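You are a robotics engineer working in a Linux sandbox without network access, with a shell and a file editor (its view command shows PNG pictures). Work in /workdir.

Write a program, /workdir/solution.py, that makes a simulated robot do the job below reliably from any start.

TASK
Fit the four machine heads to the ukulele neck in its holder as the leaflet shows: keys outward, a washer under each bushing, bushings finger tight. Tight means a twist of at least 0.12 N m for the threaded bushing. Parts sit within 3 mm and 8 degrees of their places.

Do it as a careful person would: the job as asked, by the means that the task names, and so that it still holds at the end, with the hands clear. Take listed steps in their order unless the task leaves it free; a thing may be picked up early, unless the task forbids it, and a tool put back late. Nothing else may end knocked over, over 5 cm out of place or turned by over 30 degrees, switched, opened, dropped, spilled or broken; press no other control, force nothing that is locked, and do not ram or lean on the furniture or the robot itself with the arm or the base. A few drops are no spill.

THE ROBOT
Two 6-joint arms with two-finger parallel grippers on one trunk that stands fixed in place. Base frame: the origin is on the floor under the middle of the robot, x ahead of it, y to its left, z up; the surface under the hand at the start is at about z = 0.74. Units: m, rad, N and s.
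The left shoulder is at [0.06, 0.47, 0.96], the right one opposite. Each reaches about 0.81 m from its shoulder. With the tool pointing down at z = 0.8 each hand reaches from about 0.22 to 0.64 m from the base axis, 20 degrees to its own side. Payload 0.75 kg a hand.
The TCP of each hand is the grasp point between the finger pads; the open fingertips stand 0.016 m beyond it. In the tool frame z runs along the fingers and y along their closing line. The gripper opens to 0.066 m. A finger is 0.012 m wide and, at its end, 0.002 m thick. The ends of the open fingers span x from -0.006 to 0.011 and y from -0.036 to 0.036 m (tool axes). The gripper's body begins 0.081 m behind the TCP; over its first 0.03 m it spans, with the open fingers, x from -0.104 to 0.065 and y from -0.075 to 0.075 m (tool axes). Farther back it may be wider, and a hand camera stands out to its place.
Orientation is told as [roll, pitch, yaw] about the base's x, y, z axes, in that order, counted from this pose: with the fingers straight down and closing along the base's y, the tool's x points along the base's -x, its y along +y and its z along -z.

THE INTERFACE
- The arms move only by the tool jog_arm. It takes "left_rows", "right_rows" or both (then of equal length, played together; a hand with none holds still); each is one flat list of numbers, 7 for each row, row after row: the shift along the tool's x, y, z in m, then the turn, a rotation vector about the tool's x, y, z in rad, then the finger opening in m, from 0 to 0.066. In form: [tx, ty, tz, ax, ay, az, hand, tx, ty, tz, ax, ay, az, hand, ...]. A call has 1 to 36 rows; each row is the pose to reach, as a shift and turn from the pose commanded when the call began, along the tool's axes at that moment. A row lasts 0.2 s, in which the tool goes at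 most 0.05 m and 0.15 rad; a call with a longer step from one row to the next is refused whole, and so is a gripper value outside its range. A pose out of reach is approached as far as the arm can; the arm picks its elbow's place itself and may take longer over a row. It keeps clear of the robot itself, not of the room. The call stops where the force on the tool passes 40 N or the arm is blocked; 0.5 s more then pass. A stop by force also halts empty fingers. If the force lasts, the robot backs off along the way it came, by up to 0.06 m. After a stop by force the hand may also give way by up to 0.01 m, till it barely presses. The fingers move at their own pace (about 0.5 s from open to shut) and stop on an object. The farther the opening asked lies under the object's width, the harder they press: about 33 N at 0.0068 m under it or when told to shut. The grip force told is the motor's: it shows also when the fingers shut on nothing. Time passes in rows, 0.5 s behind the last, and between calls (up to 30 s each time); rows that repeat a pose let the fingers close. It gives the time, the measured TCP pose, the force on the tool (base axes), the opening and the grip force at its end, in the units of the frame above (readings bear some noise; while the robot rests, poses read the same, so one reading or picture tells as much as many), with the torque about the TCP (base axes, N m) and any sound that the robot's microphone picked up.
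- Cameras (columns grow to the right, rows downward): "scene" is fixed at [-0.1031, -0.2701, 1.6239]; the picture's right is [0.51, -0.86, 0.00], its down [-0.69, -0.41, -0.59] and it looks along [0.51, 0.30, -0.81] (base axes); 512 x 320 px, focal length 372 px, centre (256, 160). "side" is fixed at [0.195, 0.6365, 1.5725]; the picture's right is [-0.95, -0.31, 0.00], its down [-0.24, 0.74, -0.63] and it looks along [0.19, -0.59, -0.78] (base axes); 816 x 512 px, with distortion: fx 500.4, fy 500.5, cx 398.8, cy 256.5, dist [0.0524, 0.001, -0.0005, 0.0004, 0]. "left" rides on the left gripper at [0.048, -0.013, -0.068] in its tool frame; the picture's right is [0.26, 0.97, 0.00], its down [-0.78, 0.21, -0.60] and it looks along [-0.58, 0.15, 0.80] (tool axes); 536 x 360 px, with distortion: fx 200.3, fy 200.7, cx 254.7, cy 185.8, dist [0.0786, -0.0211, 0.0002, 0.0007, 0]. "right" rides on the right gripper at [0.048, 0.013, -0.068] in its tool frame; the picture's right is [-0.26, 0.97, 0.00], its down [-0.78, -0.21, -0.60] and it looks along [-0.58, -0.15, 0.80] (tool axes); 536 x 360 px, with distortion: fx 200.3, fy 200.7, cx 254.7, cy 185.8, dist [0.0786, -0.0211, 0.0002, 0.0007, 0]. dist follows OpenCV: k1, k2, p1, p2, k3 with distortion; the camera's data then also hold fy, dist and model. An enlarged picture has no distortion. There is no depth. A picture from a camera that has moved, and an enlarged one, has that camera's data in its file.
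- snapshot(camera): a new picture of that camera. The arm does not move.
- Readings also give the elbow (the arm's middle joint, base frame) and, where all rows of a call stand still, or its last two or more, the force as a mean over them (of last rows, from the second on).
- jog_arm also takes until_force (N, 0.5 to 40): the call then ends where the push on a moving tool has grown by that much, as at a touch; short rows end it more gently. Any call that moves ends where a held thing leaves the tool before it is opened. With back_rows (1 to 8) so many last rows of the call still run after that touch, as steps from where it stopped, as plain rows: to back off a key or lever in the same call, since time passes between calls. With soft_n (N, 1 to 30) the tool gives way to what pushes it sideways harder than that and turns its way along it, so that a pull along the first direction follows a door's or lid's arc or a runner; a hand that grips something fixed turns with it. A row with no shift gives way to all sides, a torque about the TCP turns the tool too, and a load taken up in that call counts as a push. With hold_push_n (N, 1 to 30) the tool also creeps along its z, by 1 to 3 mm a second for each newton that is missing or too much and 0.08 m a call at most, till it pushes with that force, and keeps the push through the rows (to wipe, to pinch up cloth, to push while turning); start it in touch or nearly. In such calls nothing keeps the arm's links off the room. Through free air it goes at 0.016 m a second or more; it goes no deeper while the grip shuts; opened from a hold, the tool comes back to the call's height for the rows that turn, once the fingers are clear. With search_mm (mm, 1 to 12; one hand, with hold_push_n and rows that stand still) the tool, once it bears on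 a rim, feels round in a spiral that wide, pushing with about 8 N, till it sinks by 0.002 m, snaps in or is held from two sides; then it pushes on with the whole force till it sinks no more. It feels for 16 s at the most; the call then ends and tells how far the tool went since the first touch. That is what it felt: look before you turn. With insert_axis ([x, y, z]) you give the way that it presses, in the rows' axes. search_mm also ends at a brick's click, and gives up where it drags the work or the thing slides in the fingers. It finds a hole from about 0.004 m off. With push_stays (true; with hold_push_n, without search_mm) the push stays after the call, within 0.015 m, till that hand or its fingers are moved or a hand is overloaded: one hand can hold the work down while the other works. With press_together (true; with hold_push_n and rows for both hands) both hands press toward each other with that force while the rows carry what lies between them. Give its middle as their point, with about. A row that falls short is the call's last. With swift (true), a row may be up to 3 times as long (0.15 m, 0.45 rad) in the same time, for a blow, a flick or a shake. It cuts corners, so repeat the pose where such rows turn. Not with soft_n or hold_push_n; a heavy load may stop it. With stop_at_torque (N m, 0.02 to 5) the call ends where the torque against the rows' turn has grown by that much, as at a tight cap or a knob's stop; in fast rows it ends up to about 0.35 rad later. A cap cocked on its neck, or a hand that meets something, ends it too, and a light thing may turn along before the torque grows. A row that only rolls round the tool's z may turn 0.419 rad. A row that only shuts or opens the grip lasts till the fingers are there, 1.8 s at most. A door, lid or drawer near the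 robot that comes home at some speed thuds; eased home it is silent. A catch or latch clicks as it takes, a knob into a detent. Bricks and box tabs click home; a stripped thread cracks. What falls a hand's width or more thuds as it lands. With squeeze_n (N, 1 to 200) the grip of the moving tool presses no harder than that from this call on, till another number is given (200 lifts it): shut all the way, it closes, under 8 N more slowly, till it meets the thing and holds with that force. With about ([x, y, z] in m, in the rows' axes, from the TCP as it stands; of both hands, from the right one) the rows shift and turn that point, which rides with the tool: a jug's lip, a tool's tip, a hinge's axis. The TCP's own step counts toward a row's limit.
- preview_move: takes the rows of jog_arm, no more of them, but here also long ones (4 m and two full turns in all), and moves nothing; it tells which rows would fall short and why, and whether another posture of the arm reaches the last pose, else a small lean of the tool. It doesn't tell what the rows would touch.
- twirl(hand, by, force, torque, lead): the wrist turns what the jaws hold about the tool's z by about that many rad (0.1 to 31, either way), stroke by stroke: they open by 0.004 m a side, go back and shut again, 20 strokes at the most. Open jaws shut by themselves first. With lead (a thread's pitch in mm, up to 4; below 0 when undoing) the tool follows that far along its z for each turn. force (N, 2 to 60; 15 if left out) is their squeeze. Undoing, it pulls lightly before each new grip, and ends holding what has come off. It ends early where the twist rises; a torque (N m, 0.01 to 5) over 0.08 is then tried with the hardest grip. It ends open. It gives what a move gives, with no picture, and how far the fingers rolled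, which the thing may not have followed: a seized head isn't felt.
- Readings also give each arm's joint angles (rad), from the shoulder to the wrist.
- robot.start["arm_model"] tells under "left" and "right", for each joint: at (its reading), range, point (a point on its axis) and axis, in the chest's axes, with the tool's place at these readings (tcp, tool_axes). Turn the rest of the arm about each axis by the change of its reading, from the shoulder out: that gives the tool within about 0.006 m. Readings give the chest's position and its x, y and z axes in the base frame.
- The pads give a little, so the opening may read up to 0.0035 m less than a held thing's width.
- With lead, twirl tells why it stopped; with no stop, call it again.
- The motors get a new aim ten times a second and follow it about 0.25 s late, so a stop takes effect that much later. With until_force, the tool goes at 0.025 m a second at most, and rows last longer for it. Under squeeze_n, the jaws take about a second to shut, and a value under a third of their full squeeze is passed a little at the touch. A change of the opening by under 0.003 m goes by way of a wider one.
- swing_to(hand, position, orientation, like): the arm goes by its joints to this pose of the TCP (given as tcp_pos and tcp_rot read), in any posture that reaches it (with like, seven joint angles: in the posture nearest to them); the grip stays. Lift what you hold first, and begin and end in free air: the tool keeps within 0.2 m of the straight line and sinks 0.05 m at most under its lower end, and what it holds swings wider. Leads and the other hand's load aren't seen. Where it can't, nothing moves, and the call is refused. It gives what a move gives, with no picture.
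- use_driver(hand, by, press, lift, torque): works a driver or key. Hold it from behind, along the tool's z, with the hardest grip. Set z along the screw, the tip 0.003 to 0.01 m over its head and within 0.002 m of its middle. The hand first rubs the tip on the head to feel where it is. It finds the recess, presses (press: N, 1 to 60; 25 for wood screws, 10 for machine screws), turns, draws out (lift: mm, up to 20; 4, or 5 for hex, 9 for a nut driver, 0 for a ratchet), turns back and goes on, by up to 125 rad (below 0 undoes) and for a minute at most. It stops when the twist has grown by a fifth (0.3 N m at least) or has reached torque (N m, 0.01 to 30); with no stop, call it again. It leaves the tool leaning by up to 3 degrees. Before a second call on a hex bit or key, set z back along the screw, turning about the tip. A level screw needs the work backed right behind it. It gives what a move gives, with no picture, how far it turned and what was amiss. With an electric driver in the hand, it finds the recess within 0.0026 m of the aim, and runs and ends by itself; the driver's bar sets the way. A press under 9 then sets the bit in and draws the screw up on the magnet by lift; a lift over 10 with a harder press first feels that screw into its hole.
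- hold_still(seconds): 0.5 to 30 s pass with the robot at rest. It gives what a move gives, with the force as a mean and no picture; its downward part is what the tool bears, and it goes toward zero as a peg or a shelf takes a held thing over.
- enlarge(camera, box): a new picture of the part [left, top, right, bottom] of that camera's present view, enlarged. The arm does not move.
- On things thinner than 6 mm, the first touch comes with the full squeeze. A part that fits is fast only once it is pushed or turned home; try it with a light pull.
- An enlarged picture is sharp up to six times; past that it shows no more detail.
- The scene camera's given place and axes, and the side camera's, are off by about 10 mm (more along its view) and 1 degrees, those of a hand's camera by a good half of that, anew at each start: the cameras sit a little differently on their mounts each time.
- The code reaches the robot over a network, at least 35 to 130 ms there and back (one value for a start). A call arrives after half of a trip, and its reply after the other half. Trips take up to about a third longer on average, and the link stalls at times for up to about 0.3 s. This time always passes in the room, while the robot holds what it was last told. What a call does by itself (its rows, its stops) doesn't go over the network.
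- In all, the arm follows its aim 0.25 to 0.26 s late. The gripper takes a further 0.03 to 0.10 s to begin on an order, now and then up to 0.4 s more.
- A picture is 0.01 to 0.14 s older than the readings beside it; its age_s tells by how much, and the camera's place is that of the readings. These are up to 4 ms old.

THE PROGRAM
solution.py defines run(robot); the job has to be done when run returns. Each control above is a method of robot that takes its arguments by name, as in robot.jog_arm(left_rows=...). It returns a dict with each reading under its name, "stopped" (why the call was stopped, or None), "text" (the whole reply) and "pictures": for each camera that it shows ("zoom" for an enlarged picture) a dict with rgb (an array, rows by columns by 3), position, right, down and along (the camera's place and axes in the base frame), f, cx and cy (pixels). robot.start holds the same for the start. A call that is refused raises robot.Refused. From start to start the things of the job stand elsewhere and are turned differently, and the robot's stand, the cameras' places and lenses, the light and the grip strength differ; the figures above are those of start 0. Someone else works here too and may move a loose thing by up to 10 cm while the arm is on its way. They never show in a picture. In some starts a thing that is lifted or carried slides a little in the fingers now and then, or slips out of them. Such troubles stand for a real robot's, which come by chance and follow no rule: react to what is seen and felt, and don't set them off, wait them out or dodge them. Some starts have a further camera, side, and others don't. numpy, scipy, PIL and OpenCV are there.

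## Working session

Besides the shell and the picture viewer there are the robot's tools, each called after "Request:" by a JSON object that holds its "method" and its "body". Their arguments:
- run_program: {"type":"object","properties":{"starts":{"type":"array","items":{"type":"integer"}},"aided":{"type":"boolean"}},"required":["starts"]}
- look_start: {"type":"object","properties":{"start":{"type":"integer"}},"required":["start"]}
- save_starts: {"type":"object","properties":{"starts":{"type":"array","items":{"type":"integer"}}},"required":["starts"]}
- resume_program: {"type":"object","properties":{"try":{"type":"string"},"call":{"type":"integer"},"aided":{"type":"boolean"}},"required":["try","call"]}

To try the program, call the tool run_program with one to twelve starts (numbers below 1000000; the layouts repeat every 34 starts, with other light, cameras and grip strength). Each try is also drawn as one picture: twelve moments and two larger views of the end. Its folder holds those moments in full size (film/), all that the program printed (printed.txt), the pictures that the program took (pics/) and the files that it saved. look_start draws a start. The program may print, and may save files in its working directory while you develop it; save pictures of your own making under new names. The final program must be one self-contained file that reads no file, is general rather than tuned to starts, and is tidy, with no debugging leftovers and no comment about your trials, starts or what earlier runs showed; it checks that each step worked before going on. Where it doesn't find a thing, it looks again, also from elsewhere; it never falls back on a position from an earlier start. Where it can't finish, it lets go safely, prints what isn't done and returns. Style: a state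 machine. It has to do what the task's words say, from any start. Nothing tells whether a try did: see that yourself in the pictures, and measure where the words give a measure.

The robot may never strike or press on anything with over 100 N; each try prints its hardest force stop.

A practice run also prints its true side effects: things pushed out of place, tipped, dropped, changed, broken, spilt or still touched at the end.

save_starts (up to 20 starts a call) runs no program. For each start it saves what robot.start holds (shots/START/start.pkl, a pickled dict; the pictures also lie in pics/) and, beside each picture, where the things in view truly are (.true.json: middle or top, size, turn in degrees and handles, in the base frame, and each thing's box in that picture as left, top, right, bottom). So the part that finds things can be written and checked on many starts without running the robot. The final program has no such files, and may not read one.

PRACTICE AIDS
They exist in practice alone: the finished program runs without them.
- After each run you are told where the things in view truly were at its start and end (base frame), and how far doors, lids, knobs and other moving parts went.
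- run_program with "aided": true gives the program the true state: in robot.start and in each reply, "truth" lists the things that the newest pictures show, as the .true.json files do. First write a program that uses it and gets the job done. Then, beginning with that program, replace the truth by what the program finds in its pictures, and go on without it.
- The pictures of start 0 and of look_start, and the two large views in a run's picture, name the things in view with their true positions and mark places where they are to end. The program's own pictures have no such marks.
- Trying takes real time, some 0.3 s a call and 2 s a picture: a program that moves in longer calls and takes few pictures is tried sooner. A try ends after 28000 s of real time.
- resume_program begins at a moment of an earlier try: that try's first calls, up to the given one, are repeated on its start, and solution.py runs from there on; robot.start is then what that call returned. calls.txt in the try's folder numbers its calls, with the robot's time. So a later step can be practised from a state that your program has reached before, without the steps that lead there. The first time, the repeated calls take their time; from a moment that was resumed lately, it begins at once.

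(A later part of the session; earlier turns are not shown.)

```bash
cd /workdir && cat src/p4_arm.py src/p5_bench.py
```

```text
# ---------------------------------------------------------------------------------------------
# Arms
# ---------------------------------------------------------------------------------------------

JOINTS = [0, 1, 3, 4, 5, 6]
DOWN = np.diag([-1.0, 1.0, -1.0])
WIDE = 0.066
REACH = 0.594
# How far friction makes each joint trail its command.
TRAIL = np.array([1.8, 14.0, 6.0, 2.5, 3.0, 3.0]) * 1e-3


class Setback(Exception):
    """A step did not work out; the job goes on from what it then finds."""


def attitude(yaw, tilt=0.0):
    """The tool's axes with the closing line level and the fingers tilted away from the camera."""
    return turn(Z * yaw) @ turn(-Y * tilt) @ DOWN


class Chain:
    """The kinematics of one arm: its joints' axes and its tool's pose at the readings zero."""

    def __init__(self, zero, points, axes, tool):
        self.zero, self.points, self.axes, self.tool = zero, points, axes, tool
        self.skew = np.cross(np.eye(3), axes[:, None])
        self.shoulder, self.hand = points[1], norm(tool[:3, 3] - points[4])

    def forward(self, q):
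        """The tool's pose, and its Jacobian in base axes."""
        angle = (q - self.zero)[:, None, None]
        links = np.tile(np.eye(4), (6, 1, 1))
        links[:, :3, :3] += np.sin(angle) * self.skew + (1 - np.cos(angle)) * self.skew @ self.skew
        links[:, :3, 3] = self.points - np.einsum("nij,nj->ni", links[:, :3, :3], self.points)
        for i in range(1, 6):
            links[i] = links[i - 1] @ links[i]
        M = links[5] @ self.tool
        axes = np.einsum("nij,nj->ni", links[:, :3, :3], self.axes)
        points = np.einsum("nij,nj->ni", links[:, :3, :3], self.points) + links[:, :3, 3]
        return M, np.hstack([np.cross(axes, M[:3, 3] - points), axes]).T

    def error(self, q, goal):
        M, J = self.forward(q)
        return np.r_[goal[:3, 3] - M[:3, 3], turn_vector(goal[:3, :3] @ M[:3, :3].T)], J

    def solve(self, goal, q):
        for _ in range(20):
            error, J = self.error(q, goal)
            step = np.linalg.solve(J.T @ J + 1e-6 * np.eye(6), J.T @ error)
            q = q + step * min(1.0, 0.3 / (abs(step).max() + 1e-9))
            q[2] = max(q[2], 0.3)
            if abs(step).max() < 1e-4:
                break
        return q


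class Model:
    """Where an arm's tool and camera truly are at given readings.

    The errors are six joint offsets, four sags under gravity, the camera's mount and each joint's seat.
    """

    SPREAD = np.r_[np.array([1, 1, 1, 3, 3, 3]) * DEG, [1 * DEG] * 4, [6 * MM] * 3, [0.6 * DEG] * 3,
                   [0.5 * MM] * 3, [0.5 * DEG] * 3, ([0.5 * MM] * 3 + [0.15 * DEG] * 3) * 5]

    def __init__(self, chain, mount, errors):
        self.offsets, self.sags, self.eye = errors[:6], np.r_[0, errors[6:10], 0], mount @ nudge(errors[10:16])
        M, points, axes = np.eye(4), [], []
        for point, axis, seat in zip(chain.points, chain.axes, errors[16:].reshape(6, 6)):
            M = M @ pose(point) @ nudge(seat) @ pose(-point)
            points.append(carry(M, point))
            axes.append(M[:3, :3] @ axis)
        self.chain = Chain(chain.zero, np.array(points), np.array(axes), M @ chain.tool)

    def bend(self, q):
        """What the links' true angles have beyond the readings q."""
        return self.offsets + self.sags * self.chain.forward(q)[1][2]

    def forward(self, q):
        return self.chain.forward(q + self.bend(q))

    def solve(self, goal, near):
        bend = self.bend(near)
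        links = self.chain.solve(goal, near + bend)
        return links - self.bend(links - bend)


class Arm:
    """One arm, driven in true poses: it makes up for its model's errors and its joints' friction."""

    def __init__(self, robot, side):
        start = robot.start
        self.robot, self.side, self.sign = robot, side, 1 if side == "left" else -1
        chest, told = pose(start["chest position"], np.array(start["chest axes"]).T), start["arm_model"][side]
        zero, points, axes = (np.array(told[name])[JOINTS] for name in ("at", "point", "axis"))
        self.chain = Chain(zero, carry(chest, points), unit(axes) @ chest[:3, :3].T,
                           chest @ squared(told["tcp"], told["tool_axes"]))
        self.read(start)
        self.command, self.lead, self.opening = self.q.copy(), np.zeros(6), min(self.gap, WIDE)
        self.part, self.held = None, None
        self.lens = start["pictures"][side]
        self.mount = inverse(self.chain.forward(self.q)[0]) @ camera_pose(self.lens)
        self.model = Model(self.chain, self.mount, 0 * Model.SPREAD)

    def read(self, reply):
        """Takes in the joint readings, sharpened by the finer reading of the tool's place."""
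        roll, pitch, yaw = reply[self.side + "_tcp_rot"]
        R = turn(Z * yaw) @ turn(Y * pitch) @ turn(X * roll) @ DOWN
        self.q = np.array(reply[self.side + "_joint angles"])[JOINTS]
        self.gap = reply[self.side + "_finger_gap"]
        error, J = self.chain.error(self.q, pose(reply[self.side + "_tcp_pos"], R))
        weighted = J.T * np.array([100, 100, 100, 1, 1, 1])
        self.q = self.q + np.linalg.solve(weighted @ J + 0.2 * np.eye(6), weighted @ error)

    @property
    def tool(self):
        return self.model.forward(self.q)[0]

    @property
    def eye(self):
        """The camera's pose in the tool frame."""
        return self.model.eye

    def wrist(self, tool):
        """The wrist's middle, from the shoulder."""
        return tool[..., :3, 3] - self.chain.hand * tool[..., :3, 2] - self.chain.shoulder

    def twist(self, tool):
        """The tool's yaw about its own axis, counted from the arm's bearing."""
        upright = swing(tool[:3, 2], -Z) @ tool[:3, :3]
        return wrap(heading(-upright[:, 0]) - heading(self.wrist(tool)))

    def reaches(self, tools, margin=0.0):
        """Which of these tool poses the arm takes well away from its limits."""
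        wrist = self.wrist(tools)
        span = norm(wrist)
        out = unit(wrist * [1, 1, 0])
        slope = np.arcsin(wrist[..., 2] / span) - np.arccos(np.minimum(span / 0.606, 1))
        forearm = out * np.cos(slope)[..., None] + Z * np.sin(slope)[..., None]
        across = np.cross(Z, out)
        under = np.cross(across, forearm)
        fingers = tools[..., :3, 2]
        bent = (fingers * under).sum(-1)
        rolled = np.arctan2((fingers * across).sum(-1), bent)
        pitch_axis = unit(np.cross(forearm, fingers))
        return ((span < REACH - margin) & (span > 0.2) & (bent > 0.33) & (abs(rolled) < 1.1)
                & ((fingers * forearm).sum(-1) > -0.45)
                & ((tools[..., :3, 1] * pitch_axis).sum(-1) > np.cos(2.8 - 20 * margin)))

    def call(self, control, **options):
        try:
            reply = getattr(self.robot, control)(**options)
        except self.robot.Refused as refusal:
            raise Setback(str(refusal)) from refusal
        self.read(reply)
        return reply

    def drive(self, joints, openings=None, learn=1.0, **options):
        """Runs through a list of joint readings.

        learn is the share of the final miss that later moves make up for; in touch it must be 0.
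        """
        if openings is None:
            openings = [self.opening] * len(joints)
        before, aims = self.command - self.lead, []
        for q in joints:
            moves = abs(q - before) > 2e-4
            self.lead = np.where(moves, np.sign(q - before) * TRAIL, self.lead)
            before = np.where(moves, q, before)
            aims.append(before + self.lead)
        self.send(aims, openings, **options)
        self.command = self.command + learn * (self.q + self.lead - self.command)

    def send(self, aims, openings, **options):
        """Sends a list of joint commands as they are, but for splitting long steps and long lists."""
        pending = list(zip(aims, openings))
        while pending:
            origin = self.chain.forward(self.command)[0]
            last, before, rows = self.command, origin, []
            while pending and len(rows) < 36 and norm(six(inverse(origin) @ before)[3:]) < 2.6:
                aim, opening = pending[0]
                M = self.chain.forward(aim)[0]
                step = six(inverse(before) @ M)
                if norm(step[:3]) > 0.048 or norm(step[3:]) > 0.142:
                    pending.insert(0, ((last + aim) / 2, opening))
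                    continue
                rows.append([*six(inverse(origin) @ M), opening])
                last, before = pending.pop(0)[0], M
            reply = self.call("jog_arm", **{self.side + "_rows": np.ravel(rows).tolist()}, **options)
            self.command, self.opening = last, rows[-1][6]
            short = re.findall(r"short by ([\d.]+) m", reply["text"])
            if reply["stopped"] or max(map(float, short), default=0) > 3 * MM:
                self.command, self.lead = self.q.copy(), np.zeros(6)
                raise Setback(reply["stopped"] or f"the {self.side} arm fell short")

    def line(self, a, b, pace):
        """Poses from a to b, with the wrist in reach and the last joint away from its ends."""
        twists = self.twist(a), self.twist(b)
        spin = twists[1] + heading(self.wrist(b)) - twists[0] - heading(self.wrist(a))
        swung = norm(b[:3, 2] - a[:3, 2])
        steps = int(np.ceil(max(norm(b[:3, 3] - a[:3, 3]) / pace, np.hypot(spin, swung) / 0.115, 1)))
        upright = swing(a[:3, 2], -Z) @ a[:3, :3]
        for t in np.arange(1, steps) / steps:
            R = swing(-Z, unit(a[:3, 2] * (1 - t) + b[:3, 2] * t)) @ turn(Z * spin * t) @ upright
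            yield self.within_reach(pose(a[:3, 3] * (1 - t) + b[:3, 3] * t, R))
        yield b

    def within_reach(self, tool):
        wrist = self.wrist(tool)
        return shifted(tool, -unit(wrist * [1, 1, 0]) * max(0.0, norm(wrist) - 0.6))

    def path(self, goals, pace):
        joints, here = [self.q], self.tool
        for goal in goals:
            for M in self.line(here, goal, pace):
                joints.append(self.model.solve(M, joints[-1]))
                if norm(six(inverse(M) @ self.model.forward(joints[-1])[0])) > 0.01:
                    raise Setback(f"the way is out of the {self.side} arm's reach")
            here = goal
        return joints[1:]

    def move(self, *goals, pace=0.04, opening=None, **options):
        joints = self.path(goals, pace)
        joints.append(joints[-1])
        self.drive(joints, [self.opening if opening is None else opening] * len(joints), **options)

    def levers(self, point):
        """The Jacobian of a point of the tool frame."""
        tool, J = self.model.forward(self.q)
        J[:3] += np.cross(J[3:].T, tool[:3, :3] @ point).T
        return J

    def wrist_step(self, J, shift):
        """The joint changes by which the wrist, which has the least friction, makes a level shift."""
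        return np.r_[0, 0, 0, np.linalg.solve(J[[0, 1, 5], 3:], np.r_[shift[:2], 0])]

    def sink(self, point, depth, stir=0.0, turns=2):
        """Lowers a point of the tool frame, mainly by the shoulder, and then stirs it round in a spiral."""
        J, joints = self.levers(point), [1, 3, 4, 5]
        step = np.zeros(6)
        step[joints] = np.linalg.solve(J[[0, 1, 2, 5]][:, joints], [0, 0, -depth, 0])
        start = self.command - self.lead
        aims = [start + step * share for share in np.linspace(0, 1, int(abs(depth) / (2.5 * MM)) + 2)[1:]]
        if stir:
            angles = np.arange(1, 8 * turns + 1) * np.pi / 4
            aims += [start + step + self.wrist_step(J, stir * np.sqrt(t / angles[-1]) * np.array([np.cos(t), np.sin(t)]))
                     for t in angles]
        self.drive(aims + [start + step] * 2, learn=0)

    def hover(self, target, point, within, height=1.5 * MM, tries=14):
        """Corrects the hand at rest until a point of the tool frame is at the target; tells if it is."""
        for attempt in range(tries + 1):
            miss = target - carry(self.tool, point)
            log('  hover', miss * -1000)  #dev
            there = norm(miss[:2]) < within * (1 + attempt / tries) and abs(miss[2]) < height
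            if there or attempt == tries:
                return there
            if norm(miss[:2]) > 3 * MM:
                self.move(shifted(self.tool, miss))
                continue
            J = self.levers(point)
            step = self.wrist_step(J, miss * (0.8 if norm(miss[:2]) > 1.5 * MM else 0.5))
            aims = []
            if abs(miss[2]) > 0.8 * height:
                rise = np.eye(6)[1] * 0.8 * miss[2] / J[2, 1]
                step += rise - self.wrist_step(J, J @ rise)
                aims = [self.command - self.lead + step + np.eye(6)[1] * np.sign(step[1]) * TRAIL] * 3
            aims.append(self.command - self.lead + step)
            self.lead = np.zeros(6)
            self.send(aims, [self.opening] * len(aims))

    def grip(self, opening, **options):
        """Sets the fingers and waits for them."""
        self.send([self.command] * 2, [opening] * 2, **options)

    def pixel(self, points):
        """Where points of the base frame lie in the camera's plain picture."""
        P = carry(inverse(self.tool @ self.eye), points)
        ray = P[..., :2] / np.maximum(P[..., 2:], 0.01)
        stretch = 1 + self.lens.get("dist", [0])[0] * np.minimum((ray ** 2).sum(-1, keepdims=True), 1)
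        return self.lens["f"] * ray * stretch + [self.lens["cx"], self.lens["cy"]]

    def look(self, points=None):
        """A picture, enlarged round these points if there are any."""
        size = np.array(self.lens["rgb"].shape[1::-1], float)
        low, high = np.zeros(2), size
        if points is not None:
            pixels = np.clip(self.pixel(points), 0, size)
            half = size / 2 * np.clip((np.ptp(pixels, axis=0) / size).max(), 1 / 6, 1)
            middle = np.clip((pixels.min(0) + pixels.max(0)) / 2, half, size - half)
            low, high = middle - half, middle + half
        reply = self.robot.enlarge(camera=self.side, box=[int(round(v)) for v in (*low, *high)])
        fingers = hand_solids(self.gap + 2.5 * MM * (self.part is not None))
        return View(reply["pictures"]["zoom"], self.tool @ self.eye, [(fingers, self.tool)])
# ---------------------------------------------------------------------------------------------
# The room that the hands move in
# ---------------------------------------------------------------------------------------------


def lattice(solid, step):
    """Points all over a four-sided solid."""
    def between(a, b):
        count = int(np.ceil(norm(b - a).max() / step)) + 1
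        return np.linspace(a, b, count)
    layers = between(solid.lower, solid.upper)
    return np.vstack([between(between(a, b), between(d, c)).reshape(-1, 3) for a, b, c, d in layers])


@functools.lru_cache(32)
def hand_points(gap):
    """The fingertips, finely, and the rest of the hand up to the wrist, coarsely."""
    fingers = hand_solids(gap)
    tips = np.vstack([lattice(solid, 5 * MM) for solid in fingers[::2]])
    rest = np.vstack([lattice(solid, 24 * MM) for solid in PALM + fingers[1::2]])
    return tips, rest[rest[:, 2] < -20 * MM]


class Terrain:
    """A height map of what stands on the table."""

    LOW, GRAIN, SIZE = np.array([-0.2, -0.8]), 2 * MM, (600, 800)

    def __init__(self, table, things):
        heights = np.full(self.SIZE, table, np.float32)
        blocks = sorted((carry(M, solid.corners) for solids, M in things for solid in solids),
                        key=lambda corners: corners[:, 2].max())
        for corners in blocks:
            squares = np.round((corners[:, :2] - self.LOW)[:, ::-1] / self.GRAIN * 16).astype(np.int32)
            cv2.fillConvexPoly(heights, cv2.convexHull(squares), max(table, float(corners[:, 2].max())), shift=4)
        self.table, self.heights = table, heights
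        self.fine, self.medium, self.coarse = (
            cv2.dilate(heights, cv2.getStructuringElement(cv2.MORPH_ELLIPSE, (n, n))) for n in (3, 7, 15))

    def above(self, points, heights):
        squares = np.round((points[..., :2] - self.LOW) / self.GRAIN).astype(int)
        squares = np.clip(squares, 0, np.array(self.SIZE) - 1)
        return points[..., 2] - heights[squares[..., 0], squares[..., 1]]

    def room(self, poses, points, heights=None):
        """For each pose, how far it may sink before one of its points meets something."""
        placed = points @ np.swapaxes(poses[..., :3, :3], -1, -2) + poses[..., None, :3, 3]
        return self.above(placed, self.coarse if heights is None else heights).min(-1)

    def hand_room(self, tools, gap, heights=None):
        tips, rest = hand_points(round(gap, 3))
        return np.minimum(self.room(tools, tips, heights), self.room(tools, rest, heights) - 6 * MM)


def route(arm, goal, terrain, load=None, margin=12 * MM):
    """Tool poses that lead up, across and down to the goal, no higher than they need be."""
    start, routes = arm.tool, []
    for back in (0.0, 0.08, 0.16):
        line = np.array([start, *arm.line(start, goal, 15 * MM)])
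        steps = np.arange(len(line))
        line[:, 0, 3] -= back * np.sin(np.pi * steps / steps[-1])
        for _ in range(3):
            room = terrain.hand_room(line, arm.opening)
            if load is not None:
                room = np.minimum(room, terrain.room(line, load))
            needed = line[:, 2, 3] + np.maximum(margin - room, 0)
            slack = 8 * MM * np.maximum(abs(steps - steps[:, None]) - 2, 0)
            line[:, 2, 3] = np.maximum(line[:, 2, 3], (np.where(room < margin, needed, 0) - slack).max(1))
            line = np.array([arm.within_reach(M) for M in line])
        routes.append((line[:, 2, 3].max() + back / 2, line))
        if line[:, 2, 3].max() < max(start[2, 3], goal[2, 3]) + 0.08:
            break
    line = min(routes, key=lambda pair: pair[0])[1]
    across = [line[0]]
    for M, after in zip(line[1:-1], line[2:]):
        step = six(inverse(across[-1]) @ after)
        if norm(step[:3]) > 0.04 or norm(step[3:]) > 0.115:
            across.append(M)
    return [line[0], *across, line[-1], line[-1], goal]


def vantage(arm, point, distance, yaw, tilt, off=22 * DEG):
    """The tool pose whose camera has the point at that distance, that far off the fingers' line."""
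    R, eye = attitude(yaw, tilt), arm.eye[:3, 3]
    sight = unit([-np.sin(off), -eye[1] / 0.12, np.cos(off)])
    return pose(point - R @ (eye + distance * sight), R)


def varied(arm, tools, count):
    """The most central of some tool poses, and then those that differ most, in a handy order."""
    if not len(tools):
        return []
    traits = np.c_[tools[:, :3, 3] * 8, tools[:, :3, 2] * 3, [arm.twist(M) * 0.6 for M in tools]]
    chosen = [norm(traits - traits.mean(0)).argmin()]
    while len(chosen) < min(count, len(tools)):
        chosen.append(norm(traits[:, None] - traits[chosen]).min(1).argmax())
    return list(tools[chosen[:1] + sorted(chosen[1:], key=lambda i: traits[i, -1])])


class Calibration:
    """Finds both arms' errors and the holder's pose from sightings of the holder and of the fingers."""

    def __init__(self, arms, holder):
        self.arms, self.sightings, self.pads = arms, ([], []), ([], [])
        self.spread = np.r_[0.05, 0.05, 4 * MM, 0.3, Model.SPREAD, Model.SPREAD]
        self.first = np.r_[holder[:3, 3], heading(holder[:, 0]), 0 * self.spread[4:]]
        self.values, self.own = self.first, np.arange(4, len(self.first)).reshape(2, -1)

    @property
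    def holder(self):
        return level(self.values[:3], self.values[3])

    def model(self, k, values):
        return Model(self.arms[k].chain, self.arms[k].mount, values[self.own[k]])

    def add(self, arm, view, fit):
        k, axes = self.arms.index(arm), np.kron(np.eye(2), view.camera[:3, :3])
        doubt = np.linalg.inv(axes.T @ fit.information @ axes + np.eye(6))
        doubt += np.diag([0.1 * MM] * 3 + [0.04 * DEG] * 3) ** 2
        whiten = np.linalg.inv(np.linalg.cholesky(doubt))
        self.sightings[k].append((arm.q.copy(), inverse(view.camera) @ fit.pose, whiten))
        self.improve()

    def add_fingers(self, arm, views):
        """Fits the open fingers in the arm's views, which all show them from the same place."""
        for view in views:
            view.camera, view.blockers = arm.eye, []
        fit = Fit(views, Shape(hand_solids(arm.gap)[::2], step=0.7), np.eye(4), [2 * MM] * 3 + [0.2 * DEG] * 3,
                  [3, 3, 2.5, 2, 1.5, 1, 0.7, 0.5, 0.4])
        log('fingers', round(fit.quality, 2), round(fit.length, 2), (carry(fit.pose, PAD) - PAD) * 1000)  #dev
        if fit.quality > 0.35:
            self.pads[self.arms.index(arm)].append(carry(inverse(arm.eye) @ fit.pose, PAD))
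            self.improve()

    def misses(self, k, values):
        model, holder, misses = self.model(k, values), level(values[:3], values[3]), []
        for q, seen, whiten in self.sightings[k]:
            expected = inverse(model.forward(q)[0] @ model.eye) @ holder
            misses.append(whiten @ np.r_[(expected - seen)[:3, 3], turn_vector(expected[:3, :3] @ seen[:3, :3].T)])
        misses += [np.r_[(carry(model.eye, pad) - PAD) / (0.1 * MM), 0, 0, 0] for pad in self.pads[k]]
        return np.reshape(misses, (-1, 6))

    def improve(self):
        for wary in (False, False, True):
            self.step(wary)
        for k, arm in enumerate(self.arms):
            arm.model = self.model(k, self.values)

    def step(self, wary):
        """One step of least squares; a wary one gives little weight to sightings that don't agree."""
        H = np.diag(1 / self.spread ** 2)
        g = H @ (self.values - self.first)
        for k in range(2):
            misses = self.misses(k, self.values)
            J = np.zeros((misses.size, len(H)))
            for i in (0, 1, 2, 3, *self.own[k]):
                J[:, i] = (self.misses(k, self.values + 1e-6 * np.eye(len(H))[i]) - misses).ravel() / 1e-6
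            weighted = J.T / np.repeat(1 + wary * (misses ** 2).sum(1) / 36, 6)
            H, g = H + weighted @ J, g + weighted @ misses.ravel()
        self.values = self.values - np.linalg.solve(H, g)
```

```bash
cd /workdir && cat src/p6_parts.py src/p7_bench.py src/p8_job.py
```

```text
# ---------------------------------------------------------------------------------------------
# Parts, and the choice of grasps that gets them to their places
# ---------------------------------------------------------------------------------------------


def grasp(point, yaw, tilt, depth):
    """The tool pose that has a point between the pads' middles, that far behind their ends."""
    R = attitude(yaw, tilt)
    return pose(np.array(point) * MM - R @ np.array([3.5, 0, 16 - depth]) * MM, R)


def resting(shape, down):
    """The pose of a shape that lies on the origin with that direction of its own downward."""
    R = swing(unit(down), -Z) if down[2] < 0.99 else turn(X * np.pi)
    return pose(-Z * (shape.corners @ R[2]).min(), R)


class Kind:
    """A sort of part: how it may lie, where it is gripped and where it belongs."""

    def __init__(self, name, shape, downs, period, grain, width, points, depths, yaws, tilts, seat, entry):
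        self.name, self.shape, self.period, self.grain = name, shape, period * DEG, grain * MM
        self.rests = [resting(shape, down) for down in downs]
        self.width, self.opening = width * MM, min((width + 15) * MM, WIDE)
        self.seat, self.entry = seat * MM, (entry - seat) * MM
        choices = list(itertools.product(enumerate(points), enumerate(depths), yaws, tilts))
        self.grasps = np.array([grasp(point, yaw * DEG, tilt * DEG, depth) for (_, point), (_, depth), yaw, tilt in choices])
        self.costs = np.array([0.5 * (i + j) for (i, _), (j, _), _, _ in choices])
        self.least, self.pad = 0.2, 200 if shape.size > 0.1 else 90
        step = min(4 * self.grain / shape.size, 15 * DEG)
        self.lies = [M for rest in self.rests for M in spun(rest, np.arange(0, self.period if abs(rest[2, 2]) > 0.99 else 2 * np.pi, step))]

    def fit(self, view, guess):
        return Fit([view], self.shape, guess, [2 * MM, 2 * MM, 0.5 * MM, 0.004, 0.004, 0.15],
                   np.array([2.5, 2, 1.5, 1.2, 1, 0.7]) * self.grain / MM)


HEADS = Kind("machine head", HEAD, [-Z, Y, -Y, -X, (0.668, 0, 0.744)], 360, 1.0, 9.9, [(0, 0, 36)], [8],
             range(0, 360, 10), range(-70, 71, 10), PLATE, NEST)
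NECKS = Kind("neck", NECK, [-Z], 360, 2.5, 48, [(-157, 0, 15), (-142, 0, 15), (-172, 0, 15)], [9],
             (0, 180), range(-30, 31, 5), PLATE + BODY, PLATE + POST)
WASHERS = Kind("washer", WASHER, [-Z], 10, 0.7, 21, [(0, 0, 0.8)], [2.5],
               range(0, 360, 10), range(-40, 41, 5), PLATE + BODY + HEADSTOCK, PLATE + POST)
BUSHINGS = Kind("bushing", BUSHING, [-Z, Z, Y], 60, 0.7, 17, [(0, 0, 10.2)], [4],
                range(0, 360, 60), range(-180, 180, 10), PLATE + BODY + HEADSTOCK + WASHER_TOP - BARREL, PLATE + POST)


class Part:
    """A part with its pose; once it is fitted, post is the number of its post."""

    def __init__(self, kind, M):
        self.kind, self.pose, self.post = kind, M, None

    @property
    def body(self):
        return self.kind.shape.solids, self.pose


def effort(arm, tools, gaps, terrain):
    """How awkward each of these tool poses is; infinite where it can't be taken."""
    cost = np.full(tools.shape[:-2], np.inf)
    fit = (tools[..., 2, 2] < -np.cos(56 * DEG)) & (abs(tools[..., 2, 1]) < np.sin(12 * DEG))
    fit[fit] = arm.reaches(tools[fit]) & arm.reaches(shifted(tools[fit], Z * 0.04))
    for gap in gaps:
        fit[fit] = terrain.hand_room(tools[fit], gap, terrain.fine) > 0
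    tools = tools[fit]
    cost[fit] = ((np.arccos(-tools[:, 2, 2].clip(-1, 1)) / (30 * DEG)) ** 2 + 10 * abs(tools[:, 2, 1])
                 + np.maximum(norm(arm.wrist(shifted(tools, Z * 0.02))) - 0.56, 0) / 0.03
                 + 0.3 * (1 + (tools[:, :3, 0] * unit(arm.wrist(tools))).sum(1))
                 + 1.5 * (terrain.hand_room(tools, max(gaps), terrain.medium) < 0))
    return cost


def free_spots(terrain, radius, count=12):
    """Places on the table, well apart, where there is room to put a part down."""
    clear = cv2.distanceTransform((terrain.heights <= terrain.table + MM).astype(np.uint8), cv2.DIST_L2, 5) * terrain.GRAIN
    grid = np.mgrid[0.26:0.56:0.01, -0.36:0.37:0.01].reshape(2, -1).T
    room = clear[tuple(np.round((grid - terrain.LOW) / terrain.GRAIN).astype(int).T)]
    merit = np.where(room > radius, np.minimum(room, radius + 0.03) - 0.15 * norm(grid - [0.33, 0]), -np.inf)
    spots = []
    while len(spots) < count and merit.max() > -np.inf:
        spots.append(np.r_[grid[merit.argmax()], terrain.table])
        merit[norm(grid - spots[-1][:2]) < 0.06] = -np.inf
    return spots


def plan(arms, part, terrain, goals):
    """The next move of a part: an arm, a grasp, a pose and, if that is its place, the post.

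    goals lists (post, pose, terrain). Where no grasp suits both ends, the part goes by way of the table.
    """
    kind = part.kind

    def efforts(M, terrain):
        return [effort(arm, M @ kind.grasps, (kind.opening, kind.width), terrain) + kind.costs for arm in arms]

    here = np.array(efforts(part.pose, terrain))
    there = np.array([efforts(M, around) for _, M, around in goals])
    total = here + 2 * there
    if total.min() > 9 and np.isfinite(here.min()):
        rests = [rest for rest in kind.rests if lean(rest) < lean(part.pose) + 10 * DEG]
        stops = [level(spot, yaw) @ rest for spot in free_spots(terrain, kind.shape.size + 0.02) for rest in rests
                 for yaw in np.arange(0, 2 * np.pi if lean(rest) > 0.1 else kind.period, 30 * DEG)]
        between = np.array([efforts(M, terrain) for M in stops]).reshape(-1, *here.shape)
        onward = 2 * there.min(0)
        for _ in range(4 if stops else 0):
            rest_of_way = between + 4 + (between + onward).min((1, 2), keepdims=True)
            onward = np.minimum(onward, rest_of_way.min(0))
        if stops and (here + rest_of_way).min() < total.min():
            goals, total = [(None, M) for M in stops], here + rest_of_way
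    if not np.isfinite(total.min()):
        return None
    goal, arm, grip = np.unravel_index(total.argmin(), total.shape)
    return total.min(), arms[arm], kind.grasps[grip], goals[goal][1], goals[goal][0]
# ---------------------------------------------------------------------------------------------
# The bench: both arms, and what is known of the things on it
# ---------------------------------------------------------------------------------------------

TABLE, CLUTTER = 0.74, 55 * MM
TILE = np.array([0.2, 0.26])


def around(radius):
    return np.array(list(itertools.product((-1, 1), (-1, 1), (0, 0.6)))) * radius


class Bench:
    def __init__(self, robot):
        self.arms = [Arm(robot, "left"), Arm(robot, "right")]
        self.out, self.parts = set(self.arms), []
        self.holder = self.leaflet = self.board = None

    def loose(self, kind):
        return [part for part in self.parts if part.kind is kind and part.post is None]

    def fitted(self, kind, post=0):
        return next((part for part in self.parts if part.kind is kind and part.post == post), None)

    def fixtures(self):
        bodies = [(PLATFORM, np.eye(4)), (HOLDER.solids + TAIL.solids, self.holder), (LEAFLET_STEPS, self.leaflet),
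                  (BOARD.solids, self.board)]
        return [body for body in bodies if body[1] is not None]

    def terrain(self, *without, blind=False):
        """The height map; where things may lie unseen, it is as high as they are all over."""
        without += tuple(arm.part for arm in self.arms)
        bodies = [part.body for part in self.parts if part not in without]
        return Terrain(self.holder[2, 3] + CLUTTER * blind, bodies + self.fixtures())

    def travel(self, arm, goal, blind=False):
        load = carry(arm.held, arm.part.kind.shape.points[::5]) if arm.part else None
        margin = 25 * MM if blind or arm.part and arm.part.kind is NECKS else 12 * MM
        arm.move(*route(arm, goal, self.terrain(blind=blind), load, margin))

    def park(self, arm):
        if arm in self.out:
            rest = pose((0.3, 0.45 * arm.sign, 1.0), attitude(-0.2 * arm.sign))
            arm.move(arm.within_reach(shifted(arm.tool, Z * max(0.0, 0.95 - arm.tool[2, 3]))), rest)
            self.out.remove(arm)

    def use(self, arm):
        for other in self.arms:
            if other is not arm:
                self.park(other)
        self.out.add(arm)

    def vantages(self, arm, point, distances, offs, yaws, tilts):
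        """The tool poses from which an arm can safely look at a point."""
        bearing = heading(point - arm.chain.shoulder)
        tools = np.array([vantage(arm, point, distance, bearing + yaw * DEG, tilt * DEG, off * DEG)
                          for distance, off, yaw, tilt in itertools.product(distances, offs, yaws, tilts)])
        return tools[arm.reaches(tools, 0.005) & (self.terrain(blind=True).hand_room(tools, WIDE) > 25 * MM)]

    # Finding the holder and the leaflet, and calibrating the arms on the holder

    def sight_holder(self, arm, guess, rough):
        view = arm.look(carry(guess, HOLDER.solids[1].corners * (1.7 if rough else 1.05)))
        (x, y, z), yaws = guess[:3, 3], heading(guess[:, 0]) + np.arange(-12, 13, 3) * DEG
        rests = [M for rise in ((-0.012, 0, 0.012) if rough else (0,)) for M in spun(pose(Z * (z + rise)), yaws)]
        matches = Plan(view, (x - 0.05, y - 0.05), (x + 0.05, y + 0.05), z + NEST * MM, 2.5 * MM).scan(HOLDER, rests, 0.1)
        return view, Fit([view], HOLDER, matches[0][1] if matches else guess, [0.02] * 3 + [0.1] * 3,
                         [8, 6, 6, 5, 5, 4, 4, 3, 3, 2, 1.5, 1, 0.7, 0.7])

    def sight_leaflet(self, arm):
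        view = arm.look(self.holder[:3, 3] + np.vstack([at(box(60, 350, -250, 450), z) for z in (0, 120)]))
        shifts = np.mgrid[0.05:0.3:0.007, -0.2:0.35:0.01, 0:1].reshape(3, -1).T
        plane = Plan(view, (0.4, -0.6), (1.2, 0.9), self.holder[2, 3], 4 * MM, 4)
        _, match = plane.best(LEAFLET, [level(self.holder[:3, 3], yaw * DEG) for yaw in range(-130, -49, 2)], shifts)
        return Fit([view], LEAFLET, match, [0.01, 0.01, 0.003, 0.01, 0.01, 0.03], [10, 8, 6, 5, 4])

    def find_holder(self):
        """Looks for the holder and the leaflet from on high; returns the calibration that this begins."""
        arm = self.arms[0]
        self.use(arm)

        def face(point, yaw):
            arm.move(arm.within_reach(vantage(arm, point, 0.35, yaw, 12 * DEG, 19 * DEG)), opening=WIDE)

        for x, y, yaw in ((0.48, 0.06, -0.3), (0.46, -0.06, -0.6), (0.48, 0.2, -0.1), (0.4, 0.06, 0.0)):
            face(np.array([x, y, TABLE]), yaw)
            plane = Plan(arm.look(), (0.25, -0.3), (0.7, 0.35), TABLE + NEST * MM, 2.5 * MM)
            for _, match in plane.scan(HOLDER, spun(pose(Z * TABLE), np.arange(-138, -41, 4) * DEG), 0.25)[:1]:
                face(match[:3, 3], yaw)
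                view, fit = self.sight_holder(arm, match, True)
                log('holder', round(_, 2), round(fit.quality, 2), fmt(fit.pose))  #dev
                if fit.quality > 0.4:
                    calibration = Calibration(self.arms, match)
                    calibration.add(arm, view, fit)
                    self.holder = calibration.holder
                    leaflet = self.sight_leaflet(arm)
                    log('leaflet', round(leaflet.quality, 2), round(leaflet.length, 2), fmt(leaflet.pose))  #dev
                    if leaflet.quality > 0.55 and leaflet.length > 0.5:
                        self.leaflet = level((*leaflet.pose[:2, 3], TABLE), heading(leaflet.pose[:, 0]))
                        return calibration
        raise Setback("the holder and its leaflet weren't found")

    def calibrate(self):
        calibration = self.find_holder()
        beside = inverse(self.holder) @ self.leaflet
        for arm in self.arms:
            self.use(arm)
            arm.grip(WIDE)
            tools = self.vantages(arm, self.holder[:3, 3] + Z * NEST * MM, (0.17, 0.22, 0.28), (14, 24),
                                  range(-140, 141, 20), (-15, 0, 15, 30, 42))
            views = []
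            for tool in varied(arm, tools, 7) + varied(arm, tools[1::2], 4):
                self.travel(arm, tool, blind=True)
                view, fit = self.sight_holder(arm, self.holder, len(views) < 2)
                log(arm.side, 'q %.2f len %.2f' % (fit.quality, fit.length), fmt(inverse(self.holder) @ fit.pose))  #dev
                if fit.quality > 0.4 and fit.length > 0.5:
                    calibration.add(arm, view, fit)
                    self.holder, self.leaflet = calibration.holder, calibration.holder @ beside
                    views.append(view)
                if len(views) == 7:
                    break
            if len(views) < 4:
                raise Setback(f"the {arm.side} hand's camera doesn't see the holder well")
            calibration.add_fingers(arm, views)
            self.holder, self.leaflet = calibration.holder, calibration.holder @ beside
        log('chi', [norm(calibration.misses(k, calibration.values)).round(1) for k in (0, 1)], fmt(self.holder), fmt(self.leaflet))  #dev

    # Finding the loose things

    def watch(self, point, slant):
        """Takes a camera high over a point, as nearly as it can at that slant; returns its arm."""
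        for arm in self.arms[::-1 if point[1] < 0.1 else 1]:
            tools = self.vantages(arm, point, (0.3,), (12,), range(-75, 76, 15), range(-20, 50, 5))
            if len(tools):
                cameras = tools @ arm.eye
                cost = abs(np.arccos(unit(cameras[:, :3, 3] - point)[:, 2]) - slant) + 0.3 * abs(cameras[:, 0, 0])
                self.use(arm)
                if arm.opening < WIDE:
                    arm.grip(WIDE)
                self.travel(arm, tools[cost.argmin()], blind=True)
                return arm
        return None

    def ground(self):
        """The height map of what a loose part may lie on."""
        return self.terrain(*(part for part in self.parts if part.post is None and part.kind is not NECKS))

    def spot(self, view, kind, middle, half, rests, floors=(0.0,)):
        """The good fits of a kind of part in a patch of the table; floors are the heights to scan at."""
        ground, eye, fits = self.ground(), view.camera[:3, 3], []
        levels = np.unique(ground.heights[ground.heights < ground.table + 0.06])
        core = kind.shape.middle + 0.7 * (kind.shape.points[::3] - kind.shape.middle)
        for floor in ground.table + np.array(floors):
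            plane = Plan(view, middle[:2] - half, middle[:2] + half, floor + kind.shape.middle[2], kind.grain, kind.pad)
            for score, match in plane.scan(kind.shape, [shifted(rest, Z * floor) for rest in rests], kind.least)[:6]:
                ray = (eye - match[:3, 3]) / (eye[2] - match[2, 3])
                points = carry(match, core)
                points[:, 2] = carry(match, kind.shape.points[::3])[:, 2]
                for rise in levels[abs(levels - floor) < 0.03] - floor:
                    if abs(ground.above(points + ray * rise, ground.heights).min()) < 1.5 * MM:
                        fits.append(kind.fit(view, shifted(match, ray * rise)))
                        fits[-1].score = score  #dev
        return sorted(fits, key=lambda fit: -fit.quality)
# ---------------------------------------------------------------------------------------------
# The job
# ---------------------------------------------------------------------------------------------


class Job(Bench):
    def places(self, kind, post):
        """The poses in which a part may be fitted."""
        if kind is NECKS:
            return [self.holder @ pose(Z * kind.seat)]
        yaws = [np.sign(POSTS[post][1]) * np.pi / 2] if kind is HEADS else np.arange(0, 360, 15) * DEG
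        return [self.holder @ level((*POSTS[post] * MM, kind.seat), yaw) for yaw in yaws]

    def choose(self, kind):
        """The loose part of a kind that is easiest to fit, with its next move."""
        posts = [post for post in range(1 if kind is NECKS else 4) if not self.fitted(kind, post)]
        moves = []
        for part in self.loose(kind):
            goals = [(post, shifted(M, Z * drop), terrain) for post in posts
                     for terrain in [self.terrain(part, self.fitted(HEADS, post) if kind is not NECKS else None)]
                     for drop in [6 * MM * (kind in (WASHERS, BUSHINGS))] for M in self.places(kind, post)]
            move = plan(self.arms, part, self.terrain(part), goals)
            if move:
                moves.append((*move, part))
        if not moves:
            raise Setback(f"no {kind.name} can be gripped")
        return min(moves, key=lambda move: move[0])[1:]

    def pick(self, arm, part, grip):
        kind = part.kind
        self.use(arm)
        arm.grip(kind.opening)
        self.travel(arm, shifted(part.pose @ grip, Z * 0.06))
        arm.move(shifted(part.pose @ grip, Z * 0.03), pace=0.01)
        view = arm.look(carry(part.pose, kind.shape.corners * 1.5 + 0))
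        fit = self.find(view, part, 0.02)
        log('found', kind.name, round(fit.quality, 2), fmt(inverse(part.pose) @ fit.pose)); snap('found', view, (kind.shape, fit.pose))  #dev
        part.pose = fit.pose
        goal = part.pose @ grip
        arm.move(shifted(goal, Z * 0.015), goal, pace=0.008)
        arm.hover(carry(goal, PAD), PAD, 0.7 * MM, 1.0 * MM, 8)
        arm.grip(0.0)
        log('gap', arm.gap, fmt(inverse(goal) @ arm.tool))  #dev
        if abs(arm.gap + 1.5 * MM - kind.width) > 2.5 * MM:
            raise Setback(f"the fingers missed the {kind.name}")
        arm.part, arm.held = part, inverse(arm.tool) @ part.pose
        arm.move(shifted(arm.tool, Z * 0.02), pace=0.01)
        self.check_hold(arm, arm.look(carry(arm.tool @ arm.held, kind.shape.corners * 1.3)))

    def check_hold(self, arm, view):
        """Measures how the part sits in the fingers."""
        kind = arm.part.kind
        fit = Fit([view], kind.shape, arm.tool @ arm.held, [2 * MM, 1 * MM, 1.5 * MM, 1 * DEG, 4 * DEG, 3 * DEG],
                  [2.5, 2, 1.5, 1, 0.7, 0.5, 0.5], arm.tool[:3, :3])
        log('inhand', round(fit.quality, 2), arm.gap, fmt(inverse(arm.tool @ arm.held) @ fit.pose)); snap('inhand', view, (kind.shape, fit.pose))  #dev
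        arm.held = inverse(arm.tool) @ fit.pose
        view.blockers.append((kind.shape.solids, fit.pose))

    def sight_place(self, arm, goal, post):
        """Looks at the held part and at its place; returns the goal as seen."""
        kind = arm.part.kind
        view = arm.look(np.vstack([carry(goal, around(0.045)), carry(arm.tool @ arm.held, kind.shape.corners)]))
        self.check_hold(arm, view)
        if kind is HEADS:
            view.blockers += [part.body for part in self.parts if part.post is not None]
            fit = Fit([view], HOLDER, self.holder, [1.5 * MM] * 3 + [0.4 * DEG] * 3, [3, 2, 1.5, 1, 0.7, 0.5, 0.5])
            log('holder', round(fit.quality, 2), round(fit.length, 2), fmt(inverse(self.holder) @ fit.pose))  #dev
            return pose((fit.pose @ inverse(self.holder) @ goal)[:3, 3], goal[:3, :3])
        neck, head = self.fitted(NECKS, 0), self.fitted(HEADS, post)
        around = [part.body for part in self.parts if part.post is not None and part not in (neck, head)]
        view.blockers += around + [head.body]
        fit = Fit([view], NECK, neck.pose, [1.5 * MM] * 3 + [0.4 * DEG] * 3, [3, 2, 1.5, 1, 0.7, 0.5, 0.5])
        log('neck', round(fit.quality, 2), round(fit.length, 2), fmt(inverse(neck.pose) @ fit.pose))  #dev
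        view.blockers[-1] = NECK.solids, fit.pose
        guess = fit.pose @ inverse(neck.pose) @ head.pose
        seen = Fit([view], HEAD, guess, [0.7 * MM, 0.7 * MM, 0.2 * MM, 0.3 * DEG, 0.3 * DEG, 2 * DEG], [1.5, 1, 0.7, 0.5, 0.5])
        log('post', round(seen.quality, 2), round(seen.length, 2), fmt(inverse(guess) @ seen.pose)); snap('post', view, (HEAD, seen.pose), (NECK, fit.pose))  #dev
        return pose(carry(seen.pose, Z * POST * MM) - Z * kind.entry, goal[:3, :3])

    def line_up(self, arm, goal, post, height, within):
        """Brings the held part to rest at some height right over its place, and returns that place."""
        if norm((arm.tool @ arm.held - goal)[:2, 3]) > 0.015:
            self.travel(arm, shifted(goal, Z * (arm.part.kind.entry + 0.025)) @ inverse(arm.held))
        arm.move(shifted(goal, Z * (arm.part.kind.entry + 0.008)) @ inverse(arm.held), pace=0.008)
        seen = self.sight_place(arm, goal, post)
        arm.move(shifted(seen, Z * (arm.part.kind.entry + 0.003)) @ inverse(arm.held), pace=0.008)
        if height < arm.part.kind.entry:
            arm.hover(seen[:3, 3] + Z * (arm.part.kind.entry + 0.003), arm.held[:3, 3], 0.6 * MM, 2 * MM)
            arm.move(shifted(seen, Z * height) @ inverse(arm.held), pace=0.005)
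        arm.hover(seen[:3, 3] + Z * height, arm.held[:3, 3], 0.8 * MM)
        seen = self.sight_place(arm, goal, post)
        arm.hover(seen[:3, 3] + Z * height, arm.held[:3, 3], within)
        return seen

    def put(self, arm, goal, post):
        part, kind = arm.part, arm.part.kind
        goal = shifted(goal, Z * (self.holder[2, 3] + kind.seat - goal[2, 3]))
        tips = (carry(inverse(arm.held), hand_points(round(kind.width, 3))[0])[:, 2]).min()
        height = 2 * MM - tips if kind is WASHERS else kind.entry + 2.5 * MM
        for attempt in range(6):
            seen = self.line_up(arm, goal, post, height, (0.3 if kind is WASHERS else 0.5) * MM)
            if kind is WASHERS:
                break
            arm.sink(arm.held[:3, 3], 10 * MM)
            log('sunk', ((arm.tool @ arm.held)[:3, 3] - seen[:3, 3]) * 1000)  #dev
            if (arm.tool @ arm.held)[2, 3] - seen[2, 3] < kind.entry - 3.5 * MM:
                break
            arm.move(shifted(arm.tool, Z * 0.012), pace=0.004)
        log('in', ((arm.tool @ arm.held)[:3, 3] - seen[:3, 3]) * 1000, 'height', height * 1000)  #dev
        arm.grip(kind.opening)
        arm.part = None
        arm.move(shifted(arm.tool, Z * 0.025), pace=0.008)
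        view = arm.look(carry(goal, around(0.045 if kind is HEADS else 0.024)))
        if kind is not HEADS:
            head = Fit([view], POST_TOP, self.fitted(HEADS, post).pose, [1 * MM, 1 * MM, 0.2 * MM, 0.003, 0.003, 0.003], [2, 1.5, 1, 0.7, 0.5, 0.4])
            log('post top', round(head.quality, 2), (head.pose - seen)[:2, 3] * 1000)  #dev
            view.blockers.append((POST_TOP.solids, head.pose))
        fit = Fit([view], kind.shape, seen, [1 * MM] * 2 + [3 * MM, 2 * DEG, 2 * DEG, 5 * DEG], [3, 2, 1.5, 1, 0.7, 0.5])
        log('placed', round(fit.quality, 2), fmt(inverse(seen) @ fit.pose)); snap('placed', view, (kind.shape, fit.pose), *[(POST_TOP, head.pose) for _ in range(kind is not HEADS)]); kind is HEADS or log('off post', (fit.pose - head.pose)[:3, 3] * 1000)  #dev
        part.pose, part.post = pose(goal[:3, 3], fit.pose[:3, :3]), post

    def put_down(self, arm, goal):
        part = arm.part
        self.travel(arm, shifted(goal, Z * 0.04) @ inverse(arm.held))
        arm.move(shifted(goal, Z * 0.008) @ inverse(arm.held), pace=0.008)
        self.check_hold(arm, arm.look(carry(arm.tool @ arm.held, part.kind.shape.corners * 1.3)))
        arm.move(goal @ inverse(arm.held), pace=0.004, learn=0)
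        log('down', fmt(inverse(goal) @ arm.tool @ arm.held))  #dev
        arm.grip(part.kind.opening)
        part.pose, arm.part = goal, None
        arm.move(shifted(arm.tool, Z * 0.035), pace=0.01)

    def put_neck(self, arm, goal):
        part, other = arm.part, self.arms[1 - self.arms.index(arm)]
        heads = [self.fitted(HEADS, post) for post in range(4)]
        self.travel(arm, shifted(goal, Z * (NECKS.entry + 0.02)) @ inverse(arm.held))
        arm.move(shifted(goal, Z * (NECKS.entry + 0.008)) @ inverse(arm.held), pace=0.008)
        target = goal[:3, 3] + Z * 0.02
        bearing = heading(target - other.chain.shoulder)
        tools = np.array([vantage(other, target, 0.2, bearing + yaw * DEG, tilt * DEG, 14 * DEG)
                          for yaw in range(-40, 41, 10) for tilt in range(0, 45, 5)])
        tools = tools[other.reaches(tools, 0.005) & (tools[:, 1, 3] < target[1] - 0.04)]
        self.out.add(other)
        other.grip(WIDE)
        self.travel(other, tools[tools[:, 2, 2].argmin()])
        for height in (NECKS.entry + 0.004, NECKS.entry + 0.004, NECKS.entry - 0.006, 0.012, 0.012, 0.0, None):
            M = arm.tool @ arm.held
            view = other.look(np.vstack([carry(M, NECK.solids[0].corners), carry(self.holder, HOLDER.solids[1].corners)]))
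            view.blockers += [(hand_solids(arm.gap) + PALM, arm.tool)]
            neck = Fit([view], NECK, M, [3 * MM] * 3 + [1 * DEG] * 3, [6, 5, 4, 3, 2, 1.5, 1, 0.7, 0.7])
            view.blockers += [(NECK.solids, neck.pose)] + [head.body for head in heads]
            holder = Fit([view], HOLDER, self.holder, [1.5 * MM] * 3 + [0.3 * DEG] * 3, [3, 2, 1.5, 1, 0.7, 0.7])
            own = arm.look(carry(M, NECK.corners[NECK.corners[:, 0] > -0.2]))
            mine = Fit([own], NECK, M, [2 * MM] * 3 + [1 * DEG] * 3, [4, 3, 2, 1.5, 1, 0.7, 0.7])
            seen = self.holder @ inverse(holder.pose) @ neck.pose
            log('neck %.2f holder %.2f own %.2f' % (neck.quality, holder.quality, mine.quality), 'off', fmt(inverse(goal) @ seen), 'own', fmt(inverse(goal) @ mine.pose), 'belief', fmt(inverse(goal) @ M))  #dev
            snap('neck', view, (NECK, neck.pose), (HOLDER, holder.pose)); snap('own', own, (NECK, mine.pose))  #dev
            arm.held = inverse(arm.tool) @ seen
            if height is None:
                break
            arm.move(shifted(goal, Z * height) @ inverse(arm.held), pace=0.004, learn=float(height > NECKS.entry))
            if height > NECKS.entry or height == 0.012:
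                arm.hover(goal[:3, 3] + Z * height, arm.held[:3, 3], 0.6 * MM)
        arm.grip(WIDE)
        arm.part, part.pose, part.post = None, seen, 0
        arm.move(shifted(arm.tool, Z * 0.04), pace=0.01)
        view = other.look(np.vstack([carry(M, NECK.solids[0].corners), carry(self.holder, HOLDER.solids[1].corners)]))
        view.blockers += [head.body for head in heads]
        neck = Fit([view], NECK, goal, [3 * MM] * 3 + [1 * DEG] * 3, [6, 5, 4, 3, 2, 1.5, 1, 0.7, 0.7])
        view.blockers += [(NECK.solids, neck.pose)]
        holder = Fit([view], HOLDER, self.holder, [1.5 * MM] * 3 + [0.3 * DEG] * 3, [3, 2, 1.5, 1, 0.7, 0.7])
        seen = self.holder @ inverse(holder.pose) @ neck.pose
        log('let go', neck.quality, holder.quality, fmt(inverse(goal) @ seen)); snap('neck', view, (NECK, neck.pose), (HOLDER, holder.pose))  #dev
        part.pose = level((*seen[:2, 3], goal[2, 3]), heading(seen[:, 0]))
```

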